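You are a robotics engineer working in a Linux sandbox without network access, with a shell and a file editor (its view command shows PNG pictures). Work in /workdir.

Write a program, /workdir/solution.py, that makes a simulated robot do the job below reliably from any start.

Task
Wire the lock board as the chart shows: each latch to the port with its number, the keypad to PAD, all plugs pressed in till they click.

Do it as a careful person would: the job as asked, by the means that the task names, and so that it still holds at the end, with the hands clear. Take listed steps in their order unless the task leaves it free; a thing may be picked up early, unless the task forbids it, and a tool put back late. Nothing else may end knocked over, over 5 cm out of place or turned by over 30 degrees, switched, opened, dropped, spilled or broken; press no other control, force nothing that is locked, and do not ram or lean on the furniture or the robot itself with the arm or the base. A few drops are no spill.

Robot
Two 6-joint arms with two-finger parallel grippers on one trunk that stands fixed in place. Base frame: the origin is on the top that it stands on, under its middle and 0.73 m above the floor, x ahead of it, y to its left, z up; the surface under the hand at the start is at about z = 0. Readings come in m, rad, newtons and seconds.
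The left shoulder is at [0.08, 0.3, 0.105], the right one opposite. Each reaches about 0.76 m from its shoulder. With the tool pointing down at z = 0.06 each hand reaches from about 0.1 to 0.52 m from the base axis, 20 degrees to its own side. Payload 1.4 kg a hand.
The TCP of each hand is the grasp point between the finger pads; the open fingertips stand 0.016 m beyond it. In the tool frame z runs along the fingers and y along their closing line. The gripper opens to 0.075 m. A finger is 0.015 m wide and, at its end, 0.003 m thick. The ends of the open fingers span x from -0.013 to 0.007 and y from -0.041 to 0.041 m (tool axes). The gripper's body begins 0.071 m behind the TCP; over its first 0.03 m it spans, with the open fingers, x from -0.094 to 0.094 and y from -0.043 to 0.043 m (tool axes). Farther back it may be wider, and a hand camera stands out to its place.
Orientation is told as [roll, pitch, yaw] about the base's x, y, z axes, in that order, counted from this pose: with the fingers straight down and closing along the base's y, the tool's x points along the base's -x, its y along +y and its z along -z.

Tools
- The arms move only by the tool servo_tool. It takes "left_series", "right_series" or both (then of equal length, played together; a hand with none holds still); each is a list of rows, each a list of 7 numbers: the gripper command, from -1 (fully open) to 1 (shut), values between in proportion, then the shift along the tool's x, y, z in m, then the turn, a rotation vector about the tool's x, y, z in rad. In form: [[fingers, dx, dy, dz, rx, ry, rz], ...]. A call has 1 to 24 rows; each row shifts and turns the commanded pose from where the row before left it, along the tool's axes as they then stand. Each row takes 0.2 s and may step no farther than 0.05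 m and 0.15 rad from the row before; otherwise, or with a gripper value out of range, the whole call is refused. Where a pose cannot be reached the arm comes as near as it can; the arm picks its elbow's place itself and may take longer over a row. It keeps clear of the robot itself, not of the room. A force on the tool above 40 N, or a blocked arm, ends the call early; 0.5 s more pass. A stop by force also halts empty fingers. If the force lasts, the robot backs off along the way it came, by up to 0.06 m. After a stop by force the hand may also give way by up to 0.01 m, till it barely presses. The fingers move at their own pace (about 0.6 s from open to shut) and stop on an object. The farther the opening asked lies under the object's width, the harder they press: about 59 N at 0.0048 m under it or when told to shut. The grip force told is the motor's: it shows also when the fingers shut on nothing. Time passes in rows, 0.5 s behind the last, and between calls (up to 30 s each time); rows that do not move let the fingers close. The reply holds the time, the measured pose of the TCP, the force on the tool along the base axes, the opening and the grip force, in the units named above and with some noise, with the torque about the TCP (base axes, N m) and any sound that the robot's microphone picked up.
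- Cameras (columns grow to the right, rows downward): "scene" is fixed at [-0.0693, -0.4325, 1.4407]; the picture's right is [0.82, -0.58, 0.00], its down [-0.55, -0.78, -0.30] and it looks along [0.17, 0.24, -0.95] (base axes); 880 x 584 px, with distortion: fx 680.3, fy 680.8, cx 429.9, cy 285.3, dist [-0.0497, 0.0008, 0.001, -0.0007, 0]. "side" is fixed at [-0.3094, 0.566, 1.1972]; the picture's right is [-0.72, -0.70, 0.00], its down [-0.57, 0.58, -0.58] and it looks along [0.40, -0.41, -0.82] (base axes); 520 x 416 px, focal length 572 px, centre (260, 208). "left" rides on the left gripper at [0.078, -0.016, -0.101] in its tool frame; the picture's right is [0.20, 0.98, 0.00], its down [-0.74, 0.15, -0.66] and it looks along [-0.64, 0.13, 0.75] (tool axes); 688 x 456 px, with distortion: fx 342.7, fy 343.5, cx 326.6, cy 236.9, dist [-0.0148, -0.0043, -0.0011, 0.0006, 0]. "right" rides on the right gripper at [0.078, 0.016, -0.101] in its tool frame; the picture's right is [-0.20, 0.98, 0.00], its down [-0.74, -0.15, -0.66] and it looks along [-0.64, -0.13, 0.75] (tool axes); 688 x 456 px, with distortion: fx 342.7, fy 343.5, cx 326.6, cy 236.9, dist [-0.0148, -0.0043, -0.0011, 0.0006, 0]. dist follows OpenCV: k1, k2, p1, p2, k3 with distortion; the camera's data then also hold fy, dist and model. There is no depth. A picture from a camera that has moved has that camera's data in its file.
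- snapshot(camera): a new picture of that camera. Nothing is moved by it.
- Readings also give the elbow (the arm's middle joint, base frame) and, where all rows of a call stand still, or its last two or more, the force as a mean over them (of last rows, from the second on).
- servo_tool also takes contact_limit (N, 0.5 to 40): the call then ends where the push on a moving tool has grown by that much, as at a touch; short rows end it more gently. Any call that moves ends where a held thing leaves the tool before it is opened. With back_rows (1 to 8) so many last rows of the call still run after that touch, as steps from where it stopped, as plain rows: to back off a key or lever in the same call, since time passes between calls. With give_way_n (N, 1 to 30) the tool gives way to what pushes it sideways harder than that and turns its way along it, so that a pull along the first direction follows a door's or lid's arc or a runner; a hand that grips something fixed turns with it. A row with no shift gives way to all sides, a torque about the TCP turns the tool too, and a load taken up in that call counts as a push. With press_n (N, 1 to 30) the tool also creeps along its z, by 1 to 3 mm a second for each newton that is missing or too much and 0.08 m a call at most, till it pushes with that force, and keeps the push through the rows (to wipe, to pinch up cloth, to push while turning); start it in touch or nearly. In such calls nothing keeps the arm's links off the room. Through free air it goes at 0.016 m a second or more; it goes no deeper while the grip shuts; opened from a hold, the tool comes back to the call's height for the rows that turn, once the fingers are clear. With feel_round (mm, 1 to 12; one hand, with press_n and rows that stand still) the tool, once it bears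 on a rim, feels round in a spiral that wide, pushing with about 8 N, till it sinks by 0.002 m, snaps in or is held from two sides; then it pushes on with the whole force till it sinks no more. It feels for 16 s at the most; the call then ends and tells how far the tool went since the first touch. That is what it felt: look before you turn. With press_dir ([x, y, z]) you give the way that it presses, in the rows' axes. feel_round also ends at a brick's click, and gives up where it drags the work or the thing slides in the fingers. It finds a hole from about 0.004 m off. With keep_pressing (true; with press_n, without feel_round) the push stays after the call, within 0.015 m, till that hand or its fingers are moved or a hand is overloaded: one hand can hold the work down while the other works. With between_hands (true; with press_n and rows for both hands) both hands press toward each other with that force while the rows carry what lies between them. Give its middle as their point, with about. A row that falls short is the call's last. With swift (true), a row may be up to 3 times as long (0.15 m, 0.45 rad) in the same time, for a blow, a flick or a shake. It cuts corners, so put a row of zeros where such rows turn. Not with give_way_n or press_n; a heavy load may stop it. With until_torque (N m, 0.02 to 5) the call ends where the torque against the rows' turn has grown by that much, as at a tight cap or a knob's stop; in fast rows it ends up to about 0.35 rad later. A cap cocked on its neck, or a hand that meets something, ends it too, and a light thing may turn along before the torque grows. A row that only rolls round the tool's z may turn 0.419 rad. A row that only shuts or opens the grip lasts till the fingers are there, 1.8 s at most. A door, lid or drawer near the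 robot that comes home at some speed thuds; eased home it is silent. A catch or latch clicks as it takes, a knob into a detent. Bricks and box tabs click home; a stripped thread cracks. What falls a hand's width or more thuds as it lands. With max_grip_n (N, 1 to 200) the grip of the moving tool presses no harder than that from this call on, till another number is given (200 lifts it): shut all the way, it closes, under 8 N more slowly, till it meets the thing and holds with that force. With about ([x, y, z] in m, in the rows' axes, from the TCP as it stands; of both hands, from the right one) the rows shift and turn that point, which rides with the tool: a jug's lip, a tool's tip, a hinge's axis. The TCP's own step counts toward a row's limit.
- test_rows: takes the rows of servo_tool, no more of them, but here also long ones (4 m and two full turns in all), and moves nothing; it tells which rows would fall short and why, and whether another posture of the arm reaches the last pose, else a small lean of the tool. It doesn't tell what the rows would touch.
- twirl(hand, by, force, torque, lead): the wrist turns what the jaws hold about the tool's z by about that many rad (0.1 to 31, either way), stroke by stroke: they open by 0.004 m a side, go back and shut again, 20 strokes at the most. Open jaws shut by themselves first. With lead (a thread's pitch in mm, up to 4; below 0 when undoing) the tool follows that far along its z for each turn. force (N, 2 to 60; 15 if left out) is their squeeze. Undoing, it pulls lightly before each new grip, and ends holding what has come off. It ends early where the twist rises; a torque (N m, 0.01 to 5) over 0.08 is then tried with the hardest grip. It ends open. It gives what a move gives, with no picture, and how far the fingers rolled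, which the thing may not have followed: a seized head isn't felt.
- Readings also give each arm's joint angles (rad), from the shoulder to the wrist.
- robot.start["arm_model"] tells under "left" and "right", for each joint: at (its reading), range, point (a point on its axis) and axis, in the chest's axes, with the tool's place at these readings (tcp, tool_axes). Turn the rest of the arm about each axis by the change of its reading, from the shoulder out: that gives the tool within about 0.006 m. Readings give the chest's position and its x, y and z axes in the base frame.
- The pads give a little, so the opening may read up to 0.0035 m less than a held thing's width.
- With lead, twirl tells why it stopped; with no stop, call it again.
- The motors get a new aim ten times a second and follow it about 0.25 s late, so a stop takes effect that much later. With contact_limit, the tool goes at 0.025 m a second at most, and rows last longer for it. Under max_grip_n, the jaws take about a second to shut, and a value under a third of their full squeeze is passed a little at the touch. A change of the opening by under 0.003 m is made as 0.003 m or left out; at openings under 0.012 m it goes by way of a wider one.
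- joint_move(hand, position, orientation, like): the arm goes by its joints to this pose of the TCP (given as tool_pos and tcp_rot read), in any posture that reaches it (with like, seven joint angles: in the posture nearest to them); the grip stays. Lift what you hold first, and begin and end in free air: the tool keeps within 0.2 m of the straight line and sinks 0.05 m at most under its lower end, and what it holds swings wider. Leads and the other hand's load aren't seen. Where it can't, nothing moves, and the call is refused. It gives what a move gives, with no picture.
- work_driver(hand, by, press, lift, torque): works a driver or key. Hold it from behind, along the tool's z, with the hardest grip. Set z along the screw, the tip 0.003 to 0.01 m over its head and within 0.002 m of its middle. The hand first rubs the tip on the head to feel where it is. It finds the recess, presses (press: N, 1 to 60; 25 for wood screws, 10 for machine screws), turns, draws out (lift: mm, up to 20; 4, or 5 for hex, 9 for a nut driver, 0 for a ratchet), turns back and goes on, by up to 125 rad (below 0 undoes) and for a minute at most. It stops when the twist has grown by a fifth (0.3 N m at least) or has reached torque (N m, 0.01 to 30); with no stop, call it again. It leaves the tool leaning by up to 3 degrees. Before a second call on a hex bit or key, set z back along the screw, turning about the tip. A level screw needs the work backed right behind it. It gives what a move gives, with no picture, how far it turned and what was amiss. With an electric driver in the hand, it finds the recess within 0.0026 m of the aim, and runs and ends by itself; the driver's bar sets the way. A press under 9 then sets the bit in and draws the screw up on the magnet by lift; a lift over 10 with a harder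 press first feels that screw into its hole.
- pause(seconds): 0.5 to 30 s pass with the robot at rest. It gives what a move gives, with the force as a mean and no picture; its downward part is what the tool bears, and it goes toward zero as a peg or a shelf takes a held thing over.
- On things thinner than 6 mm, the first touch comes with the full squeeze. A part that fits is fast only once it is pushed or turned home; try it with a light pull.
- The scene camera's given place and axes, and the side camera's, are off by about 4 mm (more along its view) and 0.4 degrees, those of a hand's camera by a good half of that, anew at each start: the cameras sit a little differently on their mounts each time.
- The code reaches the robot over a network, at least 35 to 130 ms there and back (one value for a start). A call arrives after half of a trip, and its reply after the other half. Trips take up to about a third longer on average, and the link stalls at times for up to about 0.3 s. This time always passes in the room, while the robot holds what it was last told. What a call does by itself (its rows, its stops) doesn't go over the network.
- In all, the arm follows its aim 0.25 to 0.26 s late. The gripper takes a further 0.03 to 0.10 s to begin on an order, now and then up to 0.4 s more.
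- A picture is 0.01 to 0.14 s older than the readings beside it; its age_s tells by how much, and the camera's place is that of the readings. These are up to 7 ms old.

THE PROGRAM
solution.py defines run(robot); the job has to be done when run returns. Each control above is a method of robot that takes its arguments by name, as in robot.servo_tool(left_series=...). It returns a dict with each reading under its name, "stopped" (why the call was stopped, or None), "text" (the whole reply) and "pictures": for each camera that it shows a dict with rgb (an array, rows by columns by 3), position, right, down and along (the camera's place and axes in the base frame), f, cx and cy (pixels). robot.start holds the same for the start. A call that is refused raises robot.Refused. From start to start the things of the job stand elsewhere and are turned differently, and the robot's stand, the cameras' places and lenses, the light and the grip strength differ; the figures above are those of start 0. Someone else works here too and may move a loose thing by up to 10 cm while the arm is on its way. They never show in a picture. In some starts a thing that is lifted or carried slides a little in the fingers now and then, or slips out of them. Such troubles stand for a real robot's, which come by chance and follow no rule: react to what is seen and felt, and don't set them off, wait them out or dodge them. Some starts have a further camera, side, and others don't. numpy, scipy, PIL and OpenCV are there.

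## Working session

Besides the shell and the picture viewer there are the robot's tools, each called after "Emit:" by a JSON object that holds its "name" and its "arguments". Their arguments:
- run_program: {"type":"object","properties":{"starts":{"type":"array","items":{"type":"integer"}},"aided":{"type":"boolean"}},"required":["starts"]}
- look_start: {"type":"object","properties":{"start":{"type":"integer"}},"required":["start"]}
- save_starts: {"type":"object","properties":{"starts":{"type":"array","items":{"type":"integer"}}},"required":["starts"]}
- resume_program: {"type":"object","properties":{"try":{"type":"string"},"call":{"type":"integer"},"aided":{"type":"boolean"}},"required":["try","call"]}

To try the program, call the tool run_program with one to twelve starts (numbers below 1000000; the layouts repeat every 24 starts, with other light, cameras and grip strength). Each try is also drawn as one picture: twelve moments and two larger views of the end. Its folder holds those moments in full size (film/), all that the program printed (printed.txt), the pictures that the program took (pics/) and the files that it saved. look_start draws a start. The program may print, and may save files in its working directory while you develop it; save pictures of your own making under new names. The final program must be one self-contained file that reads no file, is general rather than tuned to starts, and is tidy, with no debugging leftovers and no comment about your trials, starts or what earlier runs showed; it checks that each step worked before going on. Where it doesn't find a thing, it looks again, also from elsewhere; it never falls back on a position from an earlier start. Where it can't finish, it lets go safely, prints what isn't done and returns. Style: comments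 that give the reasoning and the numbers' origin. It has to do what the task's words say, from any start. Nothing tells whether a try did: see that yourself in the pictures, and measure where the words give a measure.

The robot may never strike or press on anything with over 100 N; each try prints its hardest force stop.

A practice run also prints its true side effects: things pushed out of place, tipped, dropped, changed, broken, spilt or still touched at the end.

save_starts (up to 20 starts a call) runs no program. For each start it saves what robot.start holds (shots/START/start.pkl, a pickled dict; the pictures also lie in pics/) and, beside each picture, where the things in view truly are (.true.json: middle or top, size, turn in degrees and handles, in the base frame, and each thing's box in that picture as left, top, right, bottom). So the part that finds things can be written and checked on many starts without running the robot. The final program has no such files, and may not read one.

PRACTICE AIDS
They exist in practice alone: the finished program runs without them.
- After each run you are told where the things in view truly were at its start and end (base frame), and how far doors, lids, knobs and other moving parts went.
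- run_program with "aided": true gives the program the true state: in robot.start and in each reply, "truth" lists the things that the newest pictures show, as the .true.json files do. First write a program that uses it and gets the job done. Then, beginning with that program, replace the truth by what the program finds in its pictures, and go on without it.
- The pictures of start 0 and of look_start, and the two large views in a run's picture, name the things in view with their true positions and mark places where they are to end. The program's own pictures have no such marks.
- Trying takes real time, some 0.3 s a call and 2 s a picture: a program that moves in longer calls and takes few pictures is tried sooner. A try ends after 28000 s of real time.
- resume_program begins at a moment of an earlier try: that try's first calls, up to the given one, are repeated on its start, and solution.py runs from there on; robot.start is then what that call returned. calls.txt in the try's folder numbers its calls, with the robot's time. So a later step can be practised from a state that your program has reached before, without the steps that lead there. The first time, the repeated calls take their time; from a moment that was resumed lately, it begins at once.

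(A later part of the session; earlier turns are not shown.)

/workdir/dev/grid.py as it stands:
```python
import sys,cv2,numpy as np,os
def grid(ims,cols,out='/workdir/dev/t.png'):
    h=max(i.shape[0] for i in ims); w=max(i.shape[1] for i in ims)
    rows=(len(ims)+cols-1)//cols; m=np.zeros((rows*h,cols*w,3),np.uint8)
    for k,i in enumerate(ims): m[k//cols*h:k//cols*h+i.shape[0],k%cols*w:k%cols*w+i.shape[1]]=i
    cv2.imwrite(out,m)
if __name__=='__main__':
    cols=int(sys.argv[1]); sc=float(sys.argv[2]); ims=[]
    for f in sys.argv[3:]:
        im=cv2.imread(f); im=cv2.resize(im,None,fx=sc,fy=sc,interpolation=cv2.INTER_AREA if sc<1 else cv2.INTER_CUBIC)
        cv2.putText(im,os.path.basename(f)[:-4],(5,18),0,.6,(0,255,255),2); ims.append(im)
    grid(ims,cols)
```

```bash
cd /workdir; cat src/20_plate.py
```

```text
# ---------------------------------------------------------------------------
# Pictures
# ---------------------------------------------------------------------------

class View:
    """A picture with its lens and the camera's pose (columns of R: right, down, along)."""

    def __init__(self, picture):
        self.rgb = np.ascontiguousarray(picture["rgb"])
        self.f = picture["f"]
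        self.K = np.array([[self.f, 0, picture["cx"]], [0, picture.get("fy", self.f), picture["cy"]], [0, 0, 1.0]])
        self.dist = np.array(picture.get("dist", np.zeros(5)), float)
        u, _, vt = np.linalg.svd(np.array([picture[k] for k in ("right", "down", "along")]).T)
        self.R, self.t = u @ vt, np.array(picture["position"], float)
        self.free = np.ones(self.rgb.shape[:2], np.float32)     # 0 where the hand hides the room
        self.cues = {}

    def project(self, points, pose=None):
        R, t = pose or (self.R, self.t)
        Q = (np.asarray(points, float) - t) @ R
        z = np.maximum(Q[..., 2], 1e-3)
        x, y = np.clip(Q[..., 0] / z, -1.6, 1.6), np.clip(Q[..., 1] / z, -1.6, 1.6)
        k1, k2, p1, p2, k3 = self.dist
        r = x * x + y * y
        g = 1 + r * (k1 + r * (k2 + r * k3))
        uv = np.stack([self.K[0, 0] * (x * g + 2 * p1 * x * y + p2 * (r + 2 * x * x)) + self.K[0, 2],
                       self.K[1, 1] * (y * g + p1 * (r + 2 * y * y) + 2 * p2 * x * y) + self.K[1, 2]], -1)
        uv[Q[..., 2] < 1e-3] = -1e3
        return uv

    def rays(self, pixels):
        flat = cv2.undistortPoints(np.array(pixels, float).reshape(-1, 1, 2), self.K, self.dist).reshape(-1, 2)
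        return np.c_[flat, np.ones(len(flat))] @ self.R.T

    def sample(self, image, points):
        return cv2.remap(image, self.project(points).astype(np.float32), None, cv2.INTER_LINEAR)

    def shows(self, points):
        uv = self.project(np.reshape(points, (-1, 3)))
        return map_coordinates(self.free, [uv[:, 1], uv[:, 0]], order=0) > 0.5

    def balanced(self):
        """The picture without its colour cast: bench and plate, which fill most of it, are grey."""
        if "grey" not in self.cues:
            image = cv2.GaussianBlur(self.rgb.astype(np.float32), (0, 0), 0.6)
            some = image[::6, ::6].reshape(-1, 3)
            level = some.mean(1)
            grey = some[(level > 60) & (np.ptp(some, axis=1) < 0.25 * level)]
            if len(grey) > 50:
                image /= np.median(grey / grey.mean(1, keepdims=True), 0)
            self.cues["grey"] = image
        return self.cues["grey"]

    def colour(self, kind):
        """How red or blue each pixel is: in grey levels (linear across edges) and as a share.

        The subtracted terms cancel yellow (bolts, wood) and teal (labels).
        """
        if kind not in self.cues:
            r, g, b = cv2.split(self.balanced())
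            if kind == "red":
                level = r - g - np.maximum(g - b - 4, 0)
                self.cues[kind] = level, level / (r + 15)
            else:
                level = b - g - 0.5 * np.maximum(2 * g - r - b, 0)
                self.cues[kind] = level, 1.6 * level / (b + 15)
        return self.cues[kind]


def hull(pixels):
    return cv2.convexHull(pixels.astype(np.float32), clockwise=False)[:, 0].astype(float)


def outside(polygon, pixels):
    """Distance of pixels outside a convex polygon; negative within."""
    edge = np.roll(polygon, -1, 0) - polygon
    normal = np.c_[edge[:, 1], -edge[:, 0]] / (np.linalg.norm(edge, axis=1)[:, None] + 1e-9)
    return (pixels @ normal.T - (polygon * normal).sum(1)).max(1)


def along_outline(polygon, spacing, corner):
    """Points along a convex polygon, `corner` pixels clear of its corners, with outward normals."""
    rows = [np.zeros((0, 4))]
    for a, b in zip(polygon, np.roll(polygon, -1, 0)):
        length = norm(b - a)
        d = (b - a) / max(length, 1e-9)
        rows += [np.r_[a + s * d, d[1], -d[0]][None] for s in np.arange(corner, min(length, 400) - corner, spacing)]
    rows = np.vstack(rows)
    return rows[:, :2], rows[:, 2:]


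def profiles(image, points, normals, steps, order=1):
    at = points[:, None] + normals[:, None] * steps[:, None]
    return map_coordinates(image, [at[..., 1], at[..., 0]], order=order)


def masked_match(image, mask, template, noise):
    """Normalised correlation over the unmasked pixels; 0 where most of the pattern is hidden."""
    def corr(a, b):
        return cv2.matchTemplate(a, b, cv2.TM_CCORR)

    T, I, ones = template - template.mean(), (image - image.mean()) * mask, np.ones_like(template)
    n, sum_i, sum_t = corr(mask, ones) + 1e-3, corr(I, ones), corr(mask, T)
    var_i = np.maximum(corr(I * I, ones) - sum_i ** 2 / n, 0)
    var_t = np.maximum(corr(mask, T * T) - sum_t ** 2 / n, 0)
    score = (corr(I, T) - sum_i * sum_t / n) / np.sqrt((var_i + n * noise ** 2) * var_t + 1e-3)
    return np.where(var_t > 0.55 * (T * T).sum(), score, 0)


def peak(score):
    """Row and column of the maximum to a fraction of a pixel, and its height (0 on the rim)."""
    i, j = np.unravel_index(score.argmax(), score.shape)
    if not (0 < i < score.shape[0] - 1 and 0 < j < score.shape[1] - 1):
        return i, j, 0.0

    def vertex(a, b, c):
        return 0.5 * (a - c) / min(a - 2 * b + c, -1e-9)

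    return i + vertex(*score[i - 1:i + 2, j]), j + vertex(*score[i, j - 1:j + 2]), score[i, j]


# ---------------------------------------------------------------------------
# The lock board
# ---------------------------------------------------------------------------
# Sizes in mm, measured on the part by photogrammetry. The origin lies midway between ports 2
# and 5, x toward the chart, y to the left. Board, latches and keypad end in one plane, TOP.

TOP = 0.018
PORT = {n: (42 - 42 * ((n - 1) % 3), 28 if n <= 3 else -28) for n in range(1, 7)}
LATCH = {n: (62 - 80 * ((n - 1) // 2), 150 if n % 2 else -150) for n in range(1, 7)}
PAD, KEYPAD = (-82, 0), (-165, -97)
# Boxes as centre x, y and half sizes.
PLATE_BOX = (-48, 0, 155, 225)
BOARD_BOX = (-9, 0, 95, 70)
KEYPAD_BOX = (-164.5, -135, 26.5, 55)
LATCH_BOX = {n: (x, 167 * np.sign(y), 26, 35) for n, (x, y) in LATCH.items()}
# The print's letters as strokes (right, down) in hundredths of their height.
STROKES = {
    "1": [[-23, -27, 5, -41, 3, 41], [-23, 44, 28, 44]],
    "2": [[-24, -28, -14, -40, 3, -42, 18, -37, 24, -21, 17, -6, -16, 24, -28, 41, 26, 41]],
    "3": [[-24, -30, -12, -40, 3, -42, 19, -35, 23, -21, 9, -1, -3, -1, 10, -1, 25, 18, 20, 35, 1, 42,
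           -16, 39, -26, 28]],
    "4": [[17, 45, 15, -44, -33, 22, 31, 25]],
    "5": [[22, -42, -21, -41, -23, -2, 3, -9, 20, -3, 27, 18, 19, 36, 3, 42, -13, 40, -25, 30]],
    "6": [[21, -33, 10, -41, -6, -41, -19, -31, -26, -5, -21, 27, -11, 39, 4, 42, 19, 35, 26, 18, 20, 0,
           7, -7, -17, -2, -22, 12]],
    "7": [[-23, -40, 24, -39, -1, 8, -9, 37]],
    "8": [[-5, -2, -14, -5, -22, -23, -16, -36, 0, -40, 15, -36, 23, -25, 12, -3, -15, 0, -25, 21, -18, 36,
           0, 41, 18, 36, 25, 20, 18, 6, 9, -3]],
    "9": [[-20, 32, -10, 38, 4, 39, 18, 30, 24, 9, 20, -26, 12, -37, -2, -40, -18, -35, -24, -17, -19, 0,
           -7, 7, 15, 3, 23, -12]],
    "0": [[-5, -39, -18, -31, -24, -1, -18, 33, 1, 41, 18, 32, 24, 2, 19, -30, 6, -39, -5, -39]],
    "P": [[-30, 40, -31, -41, 11, -40, 25, -33, 30, -19, 25, -1, 9, 6, -30, 7]],
    "A": [[-36, 41, 1, -46, 36, 42], [-24, 18, 24, 17]],
    "D": [[-32, 39, -33, -40, 6, -39, 27, -26, 33, 1, 25, 28, 6, 39, -35, 39]],
}
MAP_X, MAP_Y, MAP_STEP = 130.0, 250.0, 0.4      # the drawing's upper left corner and pixel size


def draw_plate():
    """The plate seen from above, and its landmarks as boxes that each hold a distinct pattern."""
    fine = MAP_STEP / 3
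    image = np.full((round(360 / fine), round(500 / fine), 3), 125, np.uint8)
    marks = []

    def pixel(x, y):
        return round((MAP_Y - y) / fine) + 1, round((MAP_X - x) / fine) + 1

    def box(x, y, a, b, colour):
        cv2.rectangle(image, pixel(x + a, y + b), pixel(x - a, y - b), colour, -1)

    def disc(x, y, radius, colour):
        cv2.circle(image, pixel(x, y), round(radius / fine), colour, -1)

    def letter(name, x, y, height):
        for s in STROKES[name]:
            line = [pixel(x - v * height / 100, y - u * height / 100) for u, v in zip(s[::2], s[1::2])]
            cv2.polylines(image, [np.array(line)], False, (225,) * 3, round(0.186 * height / fine))

    black = (38,) * 3
    box(*PLATE_BOX, (195,) * 3)
    box(*BOARD_BOX, (40, 115, 58))
    box(*KEYPAD_BOX, (45,) * 3)
    box(71.7, 0, 9.5, 19.6, black)                          # the chip
    for s in (1, -1):
        box(73, 49 * s, 6, 6.9, (200, 175, 115))            # gold pads
        marks += [(73, 49 * s, 10, 11), (71.7, 12 * s, 12.5, 12)]
    for n in range(1, 7):
        raised = {1: 0.5, 4: 0.75}.get(n, 0.0)              # these two stand a little high
        x, y = PORT[n]
        disc(x, y, 3.9, (140,) * 3)
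        disc(x, y, 3.1, black)
        letter(str(n), x + raised, 54 * np.sign(y) + 0.27, 20)
        marks += [(x, y, 7, 7), (x, 54 * np.sign(y), 13, 11)]
        x, y = LATCH[n]
        box(*LATCH_BOX[n], (175,) * 3)
        disc(x, y, 3.1, black)
        box(x, 184 * np.sign(y), 14.7, 11.7, (40, 95, 108))
        letter(str(n), x + raised, 184 * np.sign(y) + 0.2, 24.6)
        marks += [(x, y, 7, 7), (x, 184 * np.sign(y), 17.5, 14.5)]
    for x, y in (PAD, KEYPAD):
        box(x, y, 7.2, 5.3, (150,) * 3)
        box(x, y, 6.4, 4.5, black)
        marks.append((x, y, 10.5, 8.5))
    for name, y in zip("PAD", (-25.2, -34.6, -46.6)):
        letter(name, -82, y, 11.5)
    marks.append((-82, -36, 9, 19))
    for n, name in enumerate("1234567890"):
        x, y = -153.2 - 21.8 * (n // 5), -120.8 - 14.48 * (n % 5)
        box(x, y - 0.3, 8.4, 6.1, (75,) * 3)
        letter(name, x, y, 9.4 if n < 6 else 10)
        marks.append((x, y, 9.5, 7))
    return cv2.resize(image, None, fx=1 / 3, fy=1 / 3, interpolation=cv2.INTER_AREA), marks


PLATE_MAP, MARKS = draw_plate()
MARK_MAP = cv2.GaussianBlur(PLATE_MAP[..., 1].astype(np.float32), (0, 0), 1.0)


class Plate:
    """Where the plate stands in the base frame."""

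    def __init__(self, x, y, yaw):
        self.origin, self.yaw, self.R = np.array([x, y, TOP]), yaw, rot_z(yaw)

    def point(self, x, y, z=0.0):
        return self.origin + np.stack(np.broadcast_arrays(x, y, z), -1) @ self.R.T / 1000

    def local(self, points):
        return (points - self.origin) @ self.R * 1000

    def marks_in(self, view, reach):
        """The landmarks found within `reach` mm of where they are expected: points and pixels."""
        grey = view.rgb[..., 1].astype(np.float32)
        leads = np.maximum(view.colour("red")[1], view.colour("blue")[1]) > 0.25
        free = view.free * (1 - cv2.dilate(leads.astype(np.float32), np.ones((5, 5))))
        points, pixels = [], []
        for x, y, a, b in MARKS:
            if not view.shows(self.point(x, y))[0]:
                continue
            i, j, a, b, n = (round(v / MAP_STEP) for v in (MAP_X - x, MAP_Y - y, a, b, reach))
            rows, cols = np.mgrid[i - a - n:i + a + n + 1, j - b - n:j + b + n + 1]
            grid = self.point(MAP_X - rows * MAP_STEP, MAP_Y - cols * MAP_STEP)
            mask = (view.sample(free, grid) > 0.99).astype(np.float32)
            di, dj, score = peak(masked_match(view.sample(grey, grid), mask,
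                                              MARK_MAP[i - a:i + a + 1, j - b:j + b + 1], 4.0))
            if score > 0.7:
                points.append(self.point(x, y))
                pixels.append(view.project(self.point(x - (di - n) * MAP_STEP, y - (dj - n) * MAP_STEP)))
        return np.reshape(points, (-1, 3)), np.reshape(pixels, (-1, 2))


def plate_pattern(rgb):
    """Greenness and lightness against the surroundings; both bear shade and exposure."""
    level = np.log(rgb.astype(np.float32) + 12)
    pattern = np.dstack([1.5 * np.maximum(level[..., 1] - level[..., 0] - 0.1, 0), level.mean(2)])
    return pattern - cv2.GaussianBlur(pattern, (0, 0), 6)


def search_plate(views, centre, reach, turns):
    """The best match of the whole plate within `reach` (x, y) of `centre`, and its score."""
    step = 2.0
    small = cv2.resize(PLATE_MAP, None, fx=MAP_STEP / step, fy=MAP_STEP / step, interpolation=cv2.INTER_AREA)
    template = plate_pattern(small)
    n, m = (round(r * 1000 / step) for r in reach)
    rows, cols = np.mgrid[-n:small.shape[0] + n, -m:small.shape[1] + m]
    edge = (step - MAP_STEP) / 2
    best = None, -1.0
    for yaw in turns:
        guess = Plate(centre[0], centre[1], yaw)
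        grid = guess.point(MAP_X - edge - rows * step, MAP_Y - edge - cols * step)
        score = 0
        for view in views:
            seen = cv2.erode((view.sample(view.free, grid) > 0.99).astype(np.float32), np.ones((5, 5)))
            pattern = plate_pattern(view.sample(cv2.GaussianBlur(view.balanced(), (0, 0), 0.8), grid))
            score = score + cv2.matchTemplate(pattern * seen[..., None], template, cv2.TM_CCORR_NORMED)
        i, j, top = peak(score / len(views))
        if top > best[1]:
            best = Plate(*guess.point((n - i) * step, (m - j) * step)[:2], yaw), top
    return best
```

```bash
cd /workdir; cat src/30_plug.py
```

```text
# ---------------------------------------------------------------------------
# Plugs and fingers in pictures
# ---------------------------------------------------------------------------

def prism(half_x, half_y, z):
    a = np.arange(8) * np.pi / 4
    return np.c_[half_x * np.cos(a), half_y * np.sin(a), np.full(8, z)]


class PlugShape:
    """A plug in its own axes: z toward the nose, y across the gripped sides, origin mid-body.

    The sizes are measured on the parts.
    """

    def __init__(self, half, nose_half, nose_length):
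        self.half = np.array(half)
        self.tip = half[2] + nose_length
        self.nose_half = nose_half
        signs = np.array([[a, b, c] for a in (-1, 1) for b in (-1, 1) for c in (-1, 1)])
        self.body = np.vstack([signs * (self.half - 0.0007 * (1 - e)) for e in np.eye(3)])   # bevelled
        self.nose = signs * [*nose_half, nose_length / 2] + [0, 0, half[2] + nose_length / 2]
        self.sleeve = np.vstack([prism(0.0038, 0.0038, -half[2]), prism(0.002, 0.002, -half[2] - 0.012)])


SHAPE = {"red": PlugShape((0.007, 0.0075, 0.012), (0.0026, 0.0026), 0.009),
         "blue": PlugShape((0.0055, 0.0075, 0.012), (0.004, 0.006), 0.012)}


def lying(x, y, yaw, z):
    """Pose of a plug that lies flat with its nose toward the heading `yaw`."""
    nose = heading(yaw)
    return np.array([UP, np.cross(nose, UP), nose]).T, np.array([x, y, z])


def outline_of(view, points, pose):
    return hull(view.project(points @ pose[0].T + pose[1]))


def plug_edges(view, kind, pose, reach):
    """Where the colour ends near the body's expected outline, and how many places were tried."""
    shape = SHAPE[kind]
    points, normals = along_outline(outline_of(view, shape.body, pose), 1.5, 1.8)
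    keep = ((outside(outline_of(view, shape.sleeve, pose), points) > 1.5)
            & (outside(outline_of(view, shape.nose, pose), points) > 1.5))
    points, normals = points[keep], normals[keep]
    steps = np.arange(-reach - 3, reach + 3.1, 0.5)
    level, share = (profiles(c, points, normals, steps) for c in view.colour(kind))
    free = profiles(view.free, points, normals, steps, 0)
    edges = []
    for point, normal, v, s, f in zip(points, normals, level, share, free):
        ends = np.flatnonzero((s[5:-6] > 0.27) & (s[6:-5] <= 0.27)) + 5
        if len(ends):
            i = ends[np.abs(steps[ends]).argmin()]
            if s[i - 4] > 0.33 and s[i + 5] < 0.2 and f[i - 4:i + 4].min() > 0.5 and v[i - 4] > v[i + 5] + 5:
                # The area under the blurred step tells where a sharp one would stand.
                inside = np.clip((v[i - 3:i + 5] - v[i + 5]) / (v[i - 4] - v[i + 5]), 0, 1).sum()
                edges.append(point + normal * (steps[i - 4] + 0.25 + 0.5 * inside))
    return np.reshape(edges, (-1, 2)), max(len(points), 1)


def fit_plug(view, kind, pose_of, x0, spread, reaches, start=None):
    """Fit pose_of(x) to the plug's outline; also gives the share of the outline that agrees."""
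    x = np.array(x0 if start is None else start, float)
    for reach in reaches:
        edges, tried = plug_edges(view, kind, pose_of(x), reach)
        if len(edges) < 8:
            return x, 0.0

        def misfit(x):
            return outside(outline_of(view, SHAPE[kind].body, pose_of(x)), edges)

        x = robust_fit(misfit, x0, spread, 0.3 * reach, x, 4)
    return x, (np.abs(misfit(x)) < 1.2).sum() / tried


def overlap(view, kind, mask, pose):
    """Coloured less uncoloured pixels under the plug's body and sleeve."""
    outlines = [outline_of(view, part, pose) for part in (SHAPE[kind].body, SHAPE[kind].sleeve)]
    corners = np.vstack(outlines)
    low = np.maximum(corners.min(0).astype(int) - 1, 0)
    high = np.maximum(corners.max(0).astype(int) + 2, 0)
    window = mask[low[1]:high[1], low[0]:high[0]]
    drawn = np.zeros(window.shape, np.uint8)
    if drawn.size:
        for polygon in outlines:
            cv2.fillConvexPoly(drawn, ((polygon - low) * 8).astype(np.int32), 1, shift=3)
    return float((window * drawn).sum())


def signed_mask(view, kind):
    """+1 on the colour, -1 off it, 0 behind the hand."""
    return np.where(view.colour(kind)[1] > 0.3, 1.0, -view.free).astype(np.float32)


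def lying_plugs(view, kind, floor=0.0):
    """Plugs that lie on a level at height `floor`, as (x, y, yaw, quality)."""
    mask = signed_mask(view, kind)
    depth = cv2.distanceTransform((mask > 0).astype(np.uint8), cv2.DIST_L2, 5)
    rows, cols = np.nonzero((depth >= cv2.dilate(depth, np.ones((7, 7)))) & (depth > 2.5))
    z, found = floor + SHAPE[kind].half[0], []
    for k in np.argsort(-depth[rows, cols]):
        ray = view.rays([cols[k], rows[k]])[0]
        if ray[2] > -0.3:
            continue
        far = (z - view.t[2]) / ray[2]
        p = view.t + far * ray
        # A body is 5 to 10 mm from its middle to its outline, a cord 2 mm.
        if not 0.0048 < depth[rows[k], cols[k]] * far / view.f < 0.014:
            continue
        if any(norm(p[:2] - other[:2]) < 0.014 for other in found):
            continue
        guesses = [np.r_[(p + shift * heading(yaw))[:2], yaw]
                   for yaw in np.arange(0, 6.28, 0.2) for shift in (-0.004, 0, 0.004)]
        guess = max(guesses, key=lambda g: overlap(view, kind, mask, lying(*g, z)))
        # The fourth unknown runs along the line of sight and takes up an error in height.
        x, quality = fit_plug(view, kind, lambda x: lying(*(x[:2] + x[3] * ray[:2]), x[2], z + x[3] * ray[2]),
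                              np.r_[guess, 0], [0.005, 0.005, 0.3, 0.004], (4, 2))
        found.append(np.r_[x[:2], wrap(x[2]), quality])
    return found


# A finger's cross-sections (z, x from, x to, y from, y to; y from its pad), fitted to its outline.
FINGER = np.array([[14.2, -5.5, 6.4, 0.0, 2.9],
                   [-12.9, -29.4, 6.7, 0.8, 7.5],
                   [-61.8, -62.4, 7.0, 4.3, 27.8]]) / 1000


def finger_parts(opening):
    return [np.array([[x, s * (opening / 2 + y), z]
                      for z, *xs, y0, y1 in FINGER[k:k + 2] for x in xs for y in (y0, y1)])
            for s in (1, -1) for k in (0, 1)]


def camera_mount(hand):
    """The hand camera's nominal axes and place in the tool frame, from the robot's data."""
    s = SIDE[hand]
    along = np.array([-0.6428, 0.1332 * s, 0.7544])
    right = np.array([0.2029 * s, 0.9792, 0.0])
    along /= norm(along)
    right -= along * (right @ along)
    right /= norm(right)
    return np.array([right, np.cross(along, right), along]).T, np.array([0.0782, -0.0162 * s, -0.1013])


def finger_outlines(view, mount, opening):
    return [hull(view.project(part, mount)) for part in finger_parts(opening)]


def measure_mount(view, mount, opening):
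    """The camera's true place on the hand, from the dark fingers' outline; None if unclear."""
    grey = cv2.GaussianBlur(view.rgb.astype(np.float32).max(2), (0, 0), 0.6)
    R, place = mount
    for reach in (14, 5, 2):
        outlines = finger_outlines(view, (R, place), opening)
        points, normals = (np.vstack(a) for a in zip(*(along_outline(o, 2.0, 1.0) for o in outlines)))
        # The model is good for the fingers' front halves, which lie above the picture's lower third.
        keep = (np.min([outside(o, points + normals) for o in outlines], 0) > 0.5) & (points[:, 1] < 290)
        steps = np.arange(-reach - 3, reach + 3.1, 0.5)
        edges = []
        for point, normal, v in zip(points[keep], normals[keep], profiles(grey, points[keep], normals[keep], steps)):
            rise = np.where(v[:-4] < 85, np.log(v[4:] + 5) - np.log(v[:-4] + 5), 0)
            i = rise[3:-4].argmax() + 5
            if v[i + 5] > 1.6 * v[i - 5] + 10:
                dark = 1 - np.clip((v[i - 4:i + 5] - v[i - 5]) / (v[i + 5] - v[i - 5]), 0, 1)
                edges.append(point + normal * (steps[i - 4] - 0.25 + 0.5 * dark.sum()))
        if len(edges) < 100:
            return None

        def misfit(place):
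            return np.min([outside(o, np.array(edges)) for o in finger_outlines(view, (R, place), opening)], 0)

        place = robust_fit(misfit, mount[1], [0.003] * 3, 0.25 * reach, place)
    return place if np.median(np.abs(misfit(place))) < 0.6 else None
```

```bash
cd /workdir; cat src/40_arm.py; cat dev/x_common.py; cat dev/join.py; cat dev/env.py
```

```text
# ---------------------------------------------------------------------------
# An arm that learns where it truly is
# ---------------------------------------------------------------------------

# How far each joint trails its command while it moves, from the joints' readings (rad).
FRICTION = np.array([0.0045, 0.012, 0.0, 0.007, 0.010, 0.008, 0.008])
# The unknowns between readings and truth, with their spread: six joint offsets, the give of
# shoulder and elbow with reach, the plate's place, and a small rest (shift, turn) that holds
# only near the pose where it was seen.
ERROR_SPREAD = np.array([0.03, 0.02, 0.02, 0.04, 0.04, 0.05, 0.03, 0.03, 0.012, 0.012, 0.001,
                         0.001, 0.001, 0.001, 0.005, 0.005, 0.005])
LOCAL = slice(11, 17)
FULL_OPENING = 0.075


class Arm:
    def __init__(self, robot, hand):
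        self.robot, self.hand = robot, hand
        self.mount = camera_mount(hand)
        self.error, self.cov = np.zeros(len(ERROR_SPREAD)), np.diag(ERROR_SPREAD ** 2)
        self.grip = -1.0
        self.q = None
        self.sounds = ""
        self.read(robot.start)
        self.lead = np.zeros(7)                 # command less reading, per joint
        self.command = forward(hand, self.q)[:2]

    # -- where the hand is

    def read(self, reply):
        h = self.hand
        R = Rotation.from_euler("xyz", reply[h + "_tcp_rot"]).as_matrix() @ TOOL_DOWN
        # The pose is read more finely than the joints.
        q = inverse(h, np.array(reply[h + "_tool_pos"]), R)
        coarse = np.array(reply[h + "_joint angles"])
        q = q if q is not None and np.abs(q - coarse).max() < 0.02 else coarse
        if self.q is not None:
            kept = np.ones(len(self.error))
            kept[LOCAL] = np.exp(-norm(q - self.q) / 0.6)
            self.error *= kept
            self.cov = self.cov * np.outer(kept, kept) + np.diag((1 - kept ** 2) * ERROR_SPREAD ** 2)
        self.q = q
        self.opening = reply[h + "_grip_width"]
        self.force = np.array(reply[h + "_ft_force"])
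        self.reply = reply
        return reply

    def true_pose(self, q, error):
        _, _, (shoulder, elbow, _, wrist) = forward(self.hand, q)
        offset = np.insert(error[:6], 2, 0.0)
        offset[1] += error[6] * (norm((wrist - shoulder)[:2]) - 0.3)
        offset[3] += error[7] * (norm((wrist - elbow)[:2]) - 0.25)
        p, R, _ = forward(self.hand, q + offset)
        return p + error[8:11] + error[11:14], rot(error[14:17]) @ R

    @property
    def pose(self):
        return self.true_pose(self.q, self.error)

    def joints_for(self, p, R):
        """The readings at which the tool truly has this pose."""
        aim_p, aim_R = np.array(p, float), R
        for _ in range(3):
            q = inverse(self.hand, aim_p, aim_R)
            if q is None:
                return None
            got_p, got_R = self.true_pose(q, self.error)
            aim_p, aim_R = aim_p + p - got_p, R @ got_R.T @ aim_R
        return inverse(self.hand, aim_p, aim_R)

    def camera_pose(self, error=None):
        p, R = self.true_pose(self.q, self.error if error is None else error)
        return R @ self.mount[0], p + R @ self.mount[1]

    def filtered(self, misfit, noise, loose):
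        """The error and its covariance after a measurement; misfits beyond `loose` fade out."""
        x, prior = self.error.copy(), np.linalg.inv(self.cov)
        for scale in (8 * loose, 4 * loose, 2 * loose, loose, loose):
            e, J = misfit(x), slope(misfit, x, 1e-4)
            w = 1 / (noise ** 2 * (1 + (e / scale) ** 2) ** 2)
            information = prior + J.T @ (J * w[:, None])
            x -= np.linalg.solve(information, J.T @ (w * e) + prior @ (x - self.error))
        return x, np.linalg.inv(information)

    def look(self):
        view = View(self.robot.snapshot(camera=self.hand)["pictures"][self.hand])
        view.R, view.t = self.camera_pose()
        for polygon in finger_outlines(view, self.mount, self.opening):
            cv2.fillConvexPoly(view.free, np.round(polygon).astype(np.int32), 0.0)
        view.free[355:] = 0                     # the gripper's rails fill the picture's foot
        return view

    def sight_plate(self, view, plate):
        """Correct the arm's error by the plate's landmarks; gives how many of them agree."""
        def centre(error):
            p, R = self.true_pose(self.q, error)
            return p + R[:, 2] * max(p[2], 0.0)

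        J = slope(centre, self.error, 1e-4)
        doubt = 1000 * np.sqrt(np.trace(J @ self.cov @ J.T))
        error, cov, agree = self.error, self.cov, 0
        if doubt > 8:
            seen, _ = search_plate([view], plate.origin, (0.07, 0.07), plate.yaw + np.radians(np.arange(-10, 11, 2)))
            points, pixels = seen.marks_in(view, 9.0)
            points = plate.point(*seen.local(points).T)
        else:
            points, pixels = plate.marks_in(view, 3 * doubt + 3)
        for final in (False, True):
            if len(points) < 3:
                agree = 0
                break

            def misfit(x):
                return (view.project(points, self.camera_pose(x)) - pixels).ravel()

            error, cov = self.filtered(misfit, 0.3, 1.5)
            agree = int((np.linalg.norm(misfit(error).reshape(-1, 2), axis=1) < 1.2).sum())
            if not final:
                view.R, view.t = self.camera_pose(error)
                points, pixels = plate.marks_in(view, 2.4)
        if agree >= (3 if doubt <= 8 else 7):
            self.error, self.cov = error, cov
        else:
            agree = 0
        view.R, view.t = self.camera_pose()
        return agree

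    # -- moving

    def open_to(self, width):
        self.grip = 1 - 2 * width / FULL_OPENING

    def send(self, poses, **options):
        """One servo call through commanded poses."""
        rows = []
        for p, R in poses:
            last_p, last_R = self.command
            rows.append([float(v) for v in (self.grip, *last_R.T @ (p - last_p), *rot_vector(last_R.T @ R))])
            self.command = p, R
        reply = self.read(self.robot.servo_tool(**{self.hand + "_series": rows}, **options))
        return reply

    def wait(self, rows=1, **options):
        return self.send([self.command] * rows, **options)

    def through(self, joints, **options):
        """Follow joint waypoints, each joint led by its friction so that it arrives."""
        poses, last, (last_p, last_R) = [], self.q, self.command
        for q in joints:
            moving = np.abs(q - last) > 0.0012
            self.lead = np.where(moving, np.sign(q - last) * FRICTION, self.lead)
            last = np.where(moving, q, last)
            p, R, _ = forward(self.hand, np.clip(q + self.lead, Q_LOW + 0.002, Q_HIGH - 0.002))
            turn = rot_vector(R @ last_R.T)
            n = int(max(norm(p - last_p) / 0.048, norm(turn) / 0.145)) + 1
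            poses += [(last_p + (p - last_p) * k / n, rot(turn * k / n) @ last_R) for k in range(1, n + 1)]
            last_p, last_R = p, R
        for i in range(0, len(poses), 24):
            if self.send(poses[i:i + 24], **options)["stopped"]:
                self.command, self.lead = forward(self.hand, self.q)[:2], np.zeros(7)
                return False
        return True

    def path(self, poses, step=0.03):
        """Joint waypoints along straight lines from the present pose through `poses`."""
        joints, (last_p, last_R) = [], self.pose
        for p, R in poses:
            turn = rot_vector(R @ last_R.T)
            n = int(max(norm(p - last_p) / step, norm(turn) / 0.125)) + 1
            joints += [self.joints_for(last_p + (p - last_p) * k / n, rot(turn * k / n) @ last_R)
                       for k in range(1, n + 1)]
            last_p, last_R = p, R
        return joints

    def move(self, *poses, step=0.03, **options):
        return self.through(self.path(poses, step), **options)

    def settle(self, p, R, tolerance=0.0008, point=np.zeros(3), tries=4):
        """Nudge the joints until the tool's `point` is within the tolerance of its aim."""
        aim = self.joints_for(p, R)
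        for _ in range(tries):
            got_p, got_R = self.pose
            if norm((p + R @ point - got_p - got_R @ point) * [1, 1, 0.6]) < tolerance:
                return True
            short = aim - self.q
            lead = inverse(self.hand, *self.command) - self.q
            # A joint that already pulls the right way needs only more of it; one that has gone
            # too far must first be led through its dead band.
            lead = np.sign(short) * np.clip(np.sign(short) * lead, 0.8 * FRICTION, 2.5 * FRICTION)
            self.lead = np.where(np.abs(short) > 0.0012, lead, 0.5 * self.lead)
            self.send([forward(self.hand, aim + self.lead)[:2]])
        return False

    def jump(self, q):
        """Go by the joints; this also makes the commanded pose known again."""
        p, R, _ = forward(self.hand, q)
        angles = Rotation.from_matrix(R @ TOOL_DOWN).as_euler("xyz")
        self.read(self.robot.joint_move(hand=self.hand, position=p.tolist(), orientation=angles.tolist(),
                                        like=q.tolist()))
        self.command, self.lead = (p, R), np.zeros(7)


import pickle, time
np.set_printoptions(precision=4, suppress=True, linewidth=200)
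D = np.degrees
Rd = np.radians
_n = [0]

def keep(view, name, extra=None):
    _n[0] += 1
    pickle.dump((view, extra), open(f"v{_n[0]:02d}_{name}.pkl", "wb")) if False else None
    pickle.dump(dict(rgb=view.rgb, K=view.K, dist=view.dist, R=view.R, t=view.t, free=view.free.astype(np.uint8), extra=extra), open(f"v{_n[0]:02d}_{name}.pkl", "wb"))

def tell(arm, name):
    p, R = arm.pose
    print(f"[{name}] t={arm.reply['time_s']} p={p*1000} facing={D(facing_of(R)):.1f} z={R[:,2]} F={arm.force} open={arm.opening} grip={arm.reply[arm.hand+'_grasp_force']} stop={arm.reply['stopped']}")
    extra = [k for k in arm.reply if not (k.startswith('left_') or k.startswith('right_') or k.startswith('chest') or k in ('time_s','stopped','text','pictures','truth') or 'joints allow' in k)]
    for k in extra: print("     EXTRA", k, arm.reply[k])

def save_state(name, **kw):
    out = {}
    for k, a in kw.items():
        if isinstance(a, Arm):
            out[k] = {f: v for f, v in a.__dict__.items() if f != 'robot'}
        else:
            out[k] = a
    pickle.dump(out, open(name + ".pkl", "wb"))

def load_arm(robot, d):
    a = Arm.__new__(Arm); a.__dict__.update(d); a.robot = robot
    return a

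def held_pose(x):
    """x: (across x, along z, angle toward the camera) in the tool frame"""
    R = rot_y(x[2])
    return R, np.array([x[0], x[3] if len(x) > 3 else 0.0, x[1]])

def hand_view(arm, view):
    import copy
    v = copy.copy(view); v.R, v.t = arm.mount
    return v

def fit_held(arm, view, kind, guess, spread=(0.004, 0.004, 0.3, 0.001)):
    v = hand_view(arm, view)
    mask = signed_mask(v, kind)
    cands = [np.array([guess[0] + a, guess[1] + b, guess[2] + c, 0]) for a in np.arange(-0.008, 0.0081, 0.002) for b in np.arange(-0.008, 0.0081, 0.002) for c in np.arange(-0.6, 0.61, 0.15)]
    best = max(cands, key=lambda g: overlap(v, kind, mask, held_pose(g)))
    x, q = fit_plug(v, kind, held_pose, np.r_[best[:3], 0], spread, (5, 3, 2))
    im = cv2.resize(view.rgb[110:300, 240:430, ::-1], None, fx=3, fy=3, interpolation=cv2.INTER_CUBIC)
    s = SHAPE[kind]
    for P, col in ((s.body, (0, 255, 0)), (s.sleeve, (255, 255, 0)), (s.nose, (0, 255, 255))):
        cv2.polylines(im, [(((outline_of(v, P, held_pose(x)) - (240, 110) + .5) * 3 - .5) * 8).astype(np.int32)], True, col, 1, cv2.LINE_AA, 3)
    _n[0] += 1
    cv2.imwrite(f"held{_n[0]:02d}.png", im)
    print(f"  held x={x[0]*1000:.1f} z={x[1]*1000:.1f} y={x[3]*1000:.1f} angle={D(x[2]):.1f} quality={q:.2f}")
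    return x

def truth_near(reply, p, name="plug", r=0.04):
    t = reply.get("truth") or []
    t = t["things"] if isinstance(t, dict) else t
    return [{k: v for k, v in x.items() if k in ("name", "centre", "yaw", "tilt", "foot_top_z")} for x in t if name in x["name"] and norm(np.array(x["centre"]) - p) < r]
import glob,sys
files=sorted(glob.glob('/workdir/src/[0-8]*.py'))+sys.argv[1:]
text="\n\n\n".join(open(f).read().strip("\n") for f in files)+"\n"
compile(text,'solution.py','exec')
open('/workdir/solution.py','w').write(text)
print(len(text.splitlines()),'lines')
import glob,json,pickle,time,sys
for _f in sorted(glob.glob('/workdir/src/[0-8]*.py')): exec(compile(open(_f).read(),_f,'exec'))
np.set_printoptions(precision=4,suppress=True,linewidth=200)
from grid import grid
def load(s): return pickle.load(open(f'/workdir/shots/{s}/start.pkl','rb'))
def loadview(f):
    c=json.load(open(f[:-4]+'.json')); c['rgb']=cv2.imread(f)[:,:,::-1].copy(); return View(c)
def drawplug(view,kind,pose,im,k=1,o=(0,0)):
    s=SHAPE[kind]
    for P,col in((s.body,(0,255,0)),(s.sleeve,(255,255,0)),(s.nose,(0,255,255))):
        cv2.polylines(im,[(((outline_of(view,P,pose)-o+.5)*k-.5)*8).astype(np.int32)],True,col,1,cv2.LINE_AA,3)
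def loadkept(f):
    d=pickle.load(open(f,'rb')); v=View.__new__(View)
    v.rgb,v.K,v.dist,v.R,v.t=d['rgb'],d['K'],d['dist'],d['R'],d['t']; v.free=d['free'].astype(np.float32); v.f=v.K[0,0]; v.cues={}; v.extra=d['extra']
    return v
def logshow(rgb):
    g=np.log(rgb[...,::-1].astype(np.float32)+4)-np.log(4); return np.clip(g/np.log(55)*255,0,255).astype(np.uint8)
D=np.degrees; Rd=np.radians
def scatter(x,y,title='',lim=None,size=(420,300),cols=None):
    im=np.full((size[1],size[0],3),255,np.uint8)
    x0,x1,y0,y1=lim or (min(x),max(x),min(y),max(y))
    P=lambda a,b:(int((a-x0)/(x1-x0)*size[0]),int((y1-b)/(y1-y0)*size[1]))
    st=lambda r:10**np.floor(np.log10(r/2.01))/2*(1 if r/10**np.floor(np.log10(r/2.01))<8 else 2)
    for a in np.arange(np.ceil(x0/st(x1-x0)),x1/st(x1-x0))*st(x1-x0): cv2.line(im,P(a,y0),P(a,y1),(150,)*3 if abs(a)<1e-9 else (225,)*3); cv2.putText(im,f'{a:g}',(P(a,0)[0]+1,size[1]-3),0,.35,(0,0,0))
    for b in np.arange(np.ceil(y0/st(y1-y0)),y1/st(y1-y0))*st(y1-y0): cv2.line(im,P(x0,b),P(x1,b),(150,)*3 if abs(b)<1e-9 else (225,)*3); cv2.putText(im,f'{b:g}',(2,P(0,b)[1]-2),0,.35,(0,0,0))
    for i,(a,b) in enumerate(zip(x,y)): cv2.circle(im,P(a,b),2,cols[i] if cols else (200,0,0),-1)
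    cv2.putText(im,title,(40,15),0,.5,(0,0,200)); cv2.rectangle(im,(0,0),(size[0]-1,size[1]-1),(0,0,0)); return im
```

```bash
cd /workdir; cat dev/h2.py; echo ------; cat dev/x5.py; echo -----; cat dev/x6.py
```

```text
from env import *
def share_of(rgb, kind):
    r,g,b=np.moveaxis(rgb,-1,0)
    if kind=='red': return (r-g-np.maximum(g-b-4,0))/(r+6)
    return 1.6*(b-g-0.5*np.maximum(2*g-r-b,0))/(b+6)
def edges_near(view,kind,points,normals,reach):
    steps=np.arange(-reach-2.5,reach+2.6,0.5)
    at=(points[:,None]+normals[:,None]*steps[:,None]).astype(np.float32)
    v=cv2.remap(view.balanced(),at,None,cv2.INTER_LINEAR)
    smooth=(v[:,:-2]+v[:,1:-1]+v[:,2:])/3
    a,b=smooth[:,:-8],smooth[:,8:]
    sa,sb=share_of(a,kind),share_of(b,kind)
    ok=(sb<0.2)&((sa>0.3)|((sa>0.08)&(b.sum(2)>2*a.sum(2))))
    L=np.log(v+8); steep=np.linalg.norm(L[:,3:-7]-L[:,7:-3],axis=2)
    score=steep*ok
    i=score.argmax(1); n=np.arange(len(i))
    a,b=a[n,i],b[n,i]; c=a-b
    seg=v[n[:,None],i[:,None]+np.arange(1,10)]
    inside=np.clip(((seg-b[:,None])*c[:,None]).sum(2)/((c*c).sum(1)[:,None]+1e-6),-0.2,1.2).sum(1)
    off=steps[i+1]-0.25+0.5*inside
    good=(score[n,i]>0.12)&(np.linalg.norm(c,axis=1)>10)&(np.abs(off)<reach+0.5)
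    return points+normals*off[:,None],good,np.linalg.norm(c,axis=1)
signs=np.array([[a,b,c] for a in (-1,1) for b in (-1,1) for c in (-1,1)])
def parts(s):
    hx,hy,hz,bev,r0,r1,L=s/1000
    a=np.arange(12)*np.pi/6; ring=lambda r,z:np.c_[r*np.cos(a),r*np.sin(a),np.full(12,z)]
    return np.vstack([signs*(np.array([hx,hy,hz])-bev*(1-e)) for e in np.eye(3)]),np.vstack([ring(r0,-hz),ring(r1,-hz-L)])
def measure(v,kind,s,pose,reach):
    B,S=[outline_of(v,p,pose) for p in parts(s)]
    cord=outline_of(v,np.vstack([prism(.002,.002,-.02),prism(.002,.002,-.04)]),pose)
    nose=outline_of(v,SHAPE[kind].nose,pose)
    out=[]
    for k,(o,others) in enumerate(((B,(S,nose)),(S,(B,cord)))):
        p,n=along_outline(o,1.0,0.3)
        keep=np.all([outside(t,p)>(1.5 if t is not cord else -0.2) for t in others],0)&(v.free[np.clip(p[:,1].astype(int),0,455),np.clip(p[:,0].astype(int),0,687)]>.5)
        if keep.sum()==0: out.append(np.zeros((0,2))); continue
        e,g,c=edges_near(v,kind,p[keep],n[keep],reach); out.append(e[g])
    return out
if __name__=='__main__':
    kind=sys.argv[1]
    files=sys.argv[2:]
    items=[]
    for f in files:
        v=loadkept(f)
        for x,y,yaw,q in lying_plugs(v,kind,0.0):
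            pose=lying(x,y,yaw,SHAPE[kind].half[0]); d=norm(pose[1]-v.t)
            o=outline_of(v,SHAPE[kind].body,pose)
            if q>0.55 and d<0.24 and v.shows(SHAPE[kind].body@pose[0].T+pose[1]).all(): items.append([v,np.array([x,y,yaw,SHAPE[kind].half[0]]),f,d])
    print(len(items))
    s=np.array([SHAPE[kind].half[0]*1000,7.5,12.5,0.7,3.8,2.2,12.]); s0=s.copy()
    X=np.array([it[1] for it in items])
    for reach in (4,3,2,2):
        E=[measure(it[0],kind,s,lying(*x),reach) for it,x in zip(items,X)]
        def res(p):
            s=p[:7]; X=p[7:].reshape(-1,4)*[.001,.001,.01,.001]; P=parts(s); r=[]
            for it,x,e in zip(items,X,E):
                for k in (0,1):
                    if len(e[k]): r.append(outside(outline_of(it[0],P[k],lying(*x)),e[k]))
                r.append([(x[3]-SHAPE[kind].half[0])/0.0005])
            return np.concatenate(r+[(s-s0)/3])
        o=least_squares(res,np.r_[s,(X/[.001,.001,.01,.001]).ravel()],loss='soft_l1',f_scale=0.3,max_nfev=12,diff_step=None,x_scale=1.0)
        s=o.x[:7]; X=o.x[7:].reshape(-1,4)*[.001,.001,.01,.001]
        print(s,np.median(np.abs(o.fun)),(X[:,3]*1000).round(1))
    ims=[]
    for it,x,e in list(zip(items,X,E)):
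        v=it[0]; c=v.project(lying(*x)[1]).round().astype(int); o=c-55
        pad=cv2.copyMakeBorder(v.rgb,60,60,60,60,0)
        k=3; im=cv2.resize(logshow(pad[o[1]+60:o[1]+170,o[0]+60:o[0]+170]),None,fx=k,fy=k,interpolation=cv2.INTER_CUBIC)
        for P in (*parts(s),SHAPE[kind].nose): cv2.polylines(im,[(((outline_of(v,P,lying(*x))-o+.5)*k-.5)*8).astype(np.int32)],True,(0,200,0),1,cv2.LINE_AA,3)
        ims.append((it[3],im))
    grid([i for _,i in sorted(ims,key=lambda t:t[0])[:10]],5)
------
def run(robot):
    st = pickle.load(open("/workdir/runs/012_start20/s4.pkl", "rb"))
    arm = load_arm(robot, st["arm"]); plate = Plate(*st["plate"][0][:2], st["plate"][1])
    g = np.array([-0.0047, 0.0172, Rd(16), 0])
    Rp, c = held_pose(g)
    tip = c + Rp[:, 2] * 0.021
    R = tool_axes(Rd(-112), -g[2])
    hole = plate.point(*LATCH[3])
    def rep(name):
        tell(arm, name)
        p, Rt = arm.pose
        print("   tip off", (p + Rt @ tip - hole) * 1000, truth_near(robot.snapshot(camera="left"), p + Rt @ c + [0.013, 0, 0], r=0.02))
    arm.move((hole + [0, 0, 0.006] - R @ tip, R))
    arm.move((hole + [0, 0, 0.003] - R @ tip, R))
    v = arm.look(); print("marks", arm.sight_plate(v, plate)); keep(v, "over")
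    print(arm.settle(hole + [0, 0, 0.001] - R @ tip, R, point=tip))
    rep("over")
    d = (arm.pose[1].T @ -UP).tolist()
    for f in (4, 8, 12, 16, 20):
        arm.wait(6, press_n=f, press_dir=d, keep_pressing=True); rep(f"press {f}")
    arm.wait(1); rep("still")
    arm.jump(arm.q); rep("jumped")
    arm.open_to(0.026); arm.wait(3); rep("open")
    p, Rt = arm.pose
    arm.move((p + [0, 0, 0.02], Rt), (p + [0, -0.04, 0.05], Rt), (p + [0, -0.06, 0.08], Rt))
    arm.open_to(0.075)
    arm.move((plate.point(-18, 150, 100), tool_axes(Rd(-120), Rd(0))))
    v = arm.look(); print("marks", arm.sight_plate(v, plate)); keep(v, "after")
    print(truth_near(robot.snapshot(camera="left"), hole, "red", r=0.15))
    arm.move((plate.point(-18, 170, 100), tool_axes(Rd(-200), Rd(0))))
    v = arm.look(); print("marks", arm.sight_plate(v, plate)); keep(v, "after")
    print(truth_near(robot.snapshot(camera="left"), hole, "red", r=0.15))
    save_state("s5", arm=arm, plate=(plate.origin, plate.yaw), g=g)
-----
def run(robot):
    st = pickle.load(open("/workdir/runs/014_start20/s5.pkl", "rb"))
    arm = load_arm(robot, st["arm"]); plate = Plate(*st["plate"][0][:2], st["plate"][1])
    arm.error[10] -= 0.002
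    arm.read(robot.pause(seconds=0.5)); arm.open_to(0.026)
    arm.command = forward("left", arm.q)[:2]
    arm.jump(arm.q)
    hole = plate.point(*LATCH[3])
    p, Rt = arm.pose
    f = heading(facing_of(Rt))
    arm.move((p + 0.03 * f + [0, 0, 0.005], Rt), (p + 0.06 * f + [0, 0, 0.04], Rt))
    arm.open_to(0.075)
    for (x, y, z, fa, t) in [(-50, 90, 70, -120, 0), (-30, 110, 120, -120, 20), (-110, 130, 110, -150, 15), (-140, 200, 100, -190, 0), (-110, 130, 110, -150, 15), (50, 110, 100, -100, 15)]:
        arm.move((plate.point(x, y, z), tool_axes(Rd(fa), Rd(t))))
        v = arm.look(); print("marks", arm.sight_plate(v, plate))
        r = robot.snapshot(camera="left")
        tr = truth_near(r, hole, "plug", r=0.15)
        keep(v, "B", dict(truth=r["truth"], error=arm.error.copy()))
        print(tr, [(t["top_z"], t["corners"]) for t in r["truth"] if "lead" in t["name"] and t["top_z"] > 0.03])
    robot.snapshot(camera="side"); robot.snapshot(camera="scene")
    save_state("s6", arm=arm, plate=(plate.origin, plate.yaw))
    log = []
    rng = np.random.default_rng(0)
    send = arm.send
    def logged(poses, **o):
        q0 = arm.q.copy(); r = send(poses, **o); log.append((q0, inverse("left", *arm.command), arm.q.copy())); return r
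    arm.send = logged
    for k in range(12):
        p = plate.point(rng.uniform(-60, 0), rng.uniform(10, 60), 45); R = tool_axes(Rd(rng.uniform(-170, -120)), Rd(-15))
        tip = np.array([0.001, 0, 0.037])
        arm.move((p + [0, 0, 0.01], R)); arm.move((p, R))
        n = len(log)
        e0 = (arm.pose[0] + arm.pose[1] @ tip - p - R @ tip) * 1000
        ok = arm.settle(p, R, point=tip, tolerance=0.0005, tries=6)
        print(ok, len(log) - n, e0, (arm.pose[0] + arm.pose[1] @ tip - p - R @ tip) * 1000)
    pickle.dump(log, open("log.pkl", "wb"))
```

```bash
cd /workdir; cat dev/x3.py; echo ------; cat dev/x4.py; echo -----; cat dev/x2.py
```

```text
def run(robot):
    st = pickle.load(open("/workdir/runs/009_start20/s2.pkl", "rb"))
    arm = load_arm(robot, st["arm"]); plate = Plate(*st["plate"][0][:2], st["plate"][1])
    other = Arm(robot, "right")
    g = np.array([0.0023, 0.0127, Rd(65), 0])
    R = tool_axes(Rd(-90), Rd(-10))
    pivot = np.array([-0.001, 0, 0.0105])
    tip0 = held_pose(g)[1] + held_pose(g)[0][:, 2] * SHAPE["red"].tip
    def tool_for(angle, point):
        tip = pivot + rot_y(angle - g[2]) @ (tip0 - pivot)
        return point - R @ tip, R
    arm.move(tool_for(g[2], plate.point(0, 210, -6)))
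    arm.settle(*tool_for(g[2], plate.point(0, 210, -6)), tolerance=0.0012)
    v = arm.look(); print("marks", arm.sight_plate(v, plate)); keep(v, "wall"); fit_held(arm, v, "red", g)
    arm.wait(3, max_grip_n=1.5); tell(arm, "light")
    extra = np.zeros(7)
    for a in (65, 55, 45, 35, 25, 15, 15, 15):
        aim = tool_for(Rd(a), plate.point(0, 202 + 2, -6))
        q = arm.joints_for(*aim)
        arm.through([q + extra]); tell(arm, f"a {a}"); print("   aim", aim[0] * 1000)
        extra += 0.7 * (q - arm.q)
        v = arm.look(); print("marks", arm.sight_plate(v, plate)); keep(v, "pivot"); h = fit_held(arm, v, "red", [*(pivot + rot_y(Rd(a) - g[2]) @ (held_pose(g)[1] - pivot))[[0, 2]], Rd(a)])
    arm.wait(2, max_grip_n=200); tell(arm, "firm")
    p, R = arm.pose
    arm.move((p + [0, 0.004, 0.0], R), (p + [0, 0.004, 0.02], R))
    v = arm.look(); print("marks", arm.sight_plate(v, plate)); keep(v, "pivot"); h = fit_held(arm, v, "red", h)
    Ro = tool_axes(Rd(-150), Rd(-20))
    other.jump(inverse("right", np.array([0.27, 0.08, 0.07]), Ro))
    other.look()
    save_state("s3", arm=arm, other=other, plate=(plate.origin, plate.yaw), g=h)
------
def run(robot):
    st = pickle.load(open("/workdir/runs/011_start20/s3.pkl", "rb"))
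    arm = load_arm(robot, st["arm"]); plate = Plate(*st["plate"][0][:2], st["plate"][1])
    arm.read(robot.pause(seconds=0.5))
    r = robot.snapshot(camera="left")
    print(r["truth"] if len(str(r["truth"])) < 300 else truth_near(r, arm.pose[0], r=0.1)); tell(arm, "start"); print(arm.error)
    g = np.array([-0.0018, 0.0138, Rd(10), 0])
    Rp, c = held_pose(g)
    tip = c + Rp[:, 2] * 0.021
    R = tool_axes(Rd(-90), -g[2])
    hole = plate.point(*LATCH[3])
    for up in (0.02, 0.005):
        arm.move((hole + [0, 0, up] - R @ tip, R))
        v = arm.look(); print("marks", arm.sight_plate(v, plate)); keep(v, "over")
        print(arm.settle(hole + [0, 0, up] - R @ tip, R, point=tip))
        v = arm.look(); print("marks", arm.sight_plate(v, plate)); keep(v, "over")
        tell(arm, "over")
        p, Rt = arm.pose
        print("  my centre", (p + Rt @ c - arm.error[8:11]) * 1000, "tip off", (p + Rt @ tip - hole) * 1000)
        print(truth_near(robot.snapshot(camera="left"), p, r=0.15))
    save_state("s4", arm=arm, plate=(plate.origin, plate.yaw), g=g)
    d = (arm.pose[1].T @ -UP).tolist()
    for f in (4, 10, 16, 24):
        arm.wait(6, press_n=f, press_dir=d, keep_pressing=True); tell(arm, f"press {f}")
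        p, Rt = arm.pose
        print("tip off", (p + Rt @ tip - hole) * 1000)
        print([l for l in arm.reply["text"].splitlines() if not l.startswith(("right", "chest", "left_"))])
        print(truth_near(robot.snapshot(camera="left"), p))
-----
def run(robot):
    st = pickle.load(open("/workdir/runs/008_start20/s1.pkl", "rb"))
    arm = load_arm(robot, st["arm"]); plate = Plate(*st["plate"][0][:2], st["plate"][1])
    x, y, yaw, _ = min(st["found"], key=lambda f: norm(f[:2] - (0.464, 0.27)))
    def grasp(x, y, yaw, up):
        R = tool_axes(yaw, Rd(25))
        tip = np.array([x, y, 0.0025 + up]) - 0.003 * heading(yaw)
        return tip - R[:, 2] * 0.0142, R
    arm.move(grasp(x, y, yaw, 0.02))
    v = arm.look(); keep(v, "plug")
    found = lying_plugs(v, "red")
    for f in found: print("  plug", f[:2] * 1000, D(f[2]), f[3])
    x, y, yaw, _ = min(found, key=lambda f: norm(f[:2] - (x, y)))
    arm.move(grasp(x, y, yaw, 0.006))
    print(arm.settle(*grasp(x, y, yaw, 0.004)))
    tell(arm, "near"); print(grasp(x, y, yaw, 0.004)[0])
    for up in (0.002, 0.0, -0.002, -0.004):
        arm.move(grasp(x, y, yaw, up)); tell(arm, f"up {up}"); print(grasp(x, y, yaw, up)[0])
    arm.move(grasp(x, y, yaw, 0.0))
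    v = arm.look(); keep(v, "before")
    p, R = arm.pose
    c = R.T @ (np.array([x, y, 0.007]) - p)
    guess = np.array([c[0], c[2], Rd(65)])
    print("expected", guess)
    fit_held(arm, v, "red", guess)
    arm.grip = 1.0
    arm.wait(1); tell(arm, "shut")
    v = arm.look(); keep(v, "shut"); g = fit_held(arm, v, "red", guess)
    arm.move(grasp(x, y, yaw, 0.05)); tell(arm, "lifted")
    v = arm.look(); keep(v, "lifted"); g = fit_held(arm, v, "red", g)
    # to the wall of latch 3
    R = tool_axes(Rd(-90), Rd(-10))
    tip = held_pose(g)[1] + held_pose(g)[0][:, 2] * SHAPE["red"].tip
    arm.move((plate.point(-18 + 18, 215, 25) - R @ tip, R))
    v = arm.look(); print("marks", arm.sight_plate(v, plate)); keep(v, "wall"); g = fit_held(arm, v, "red", g)
    tell(arm, "at wall")
    save_state("s2", arm=arm, plate=(plate.origin, plate.yaw), g=g)
```

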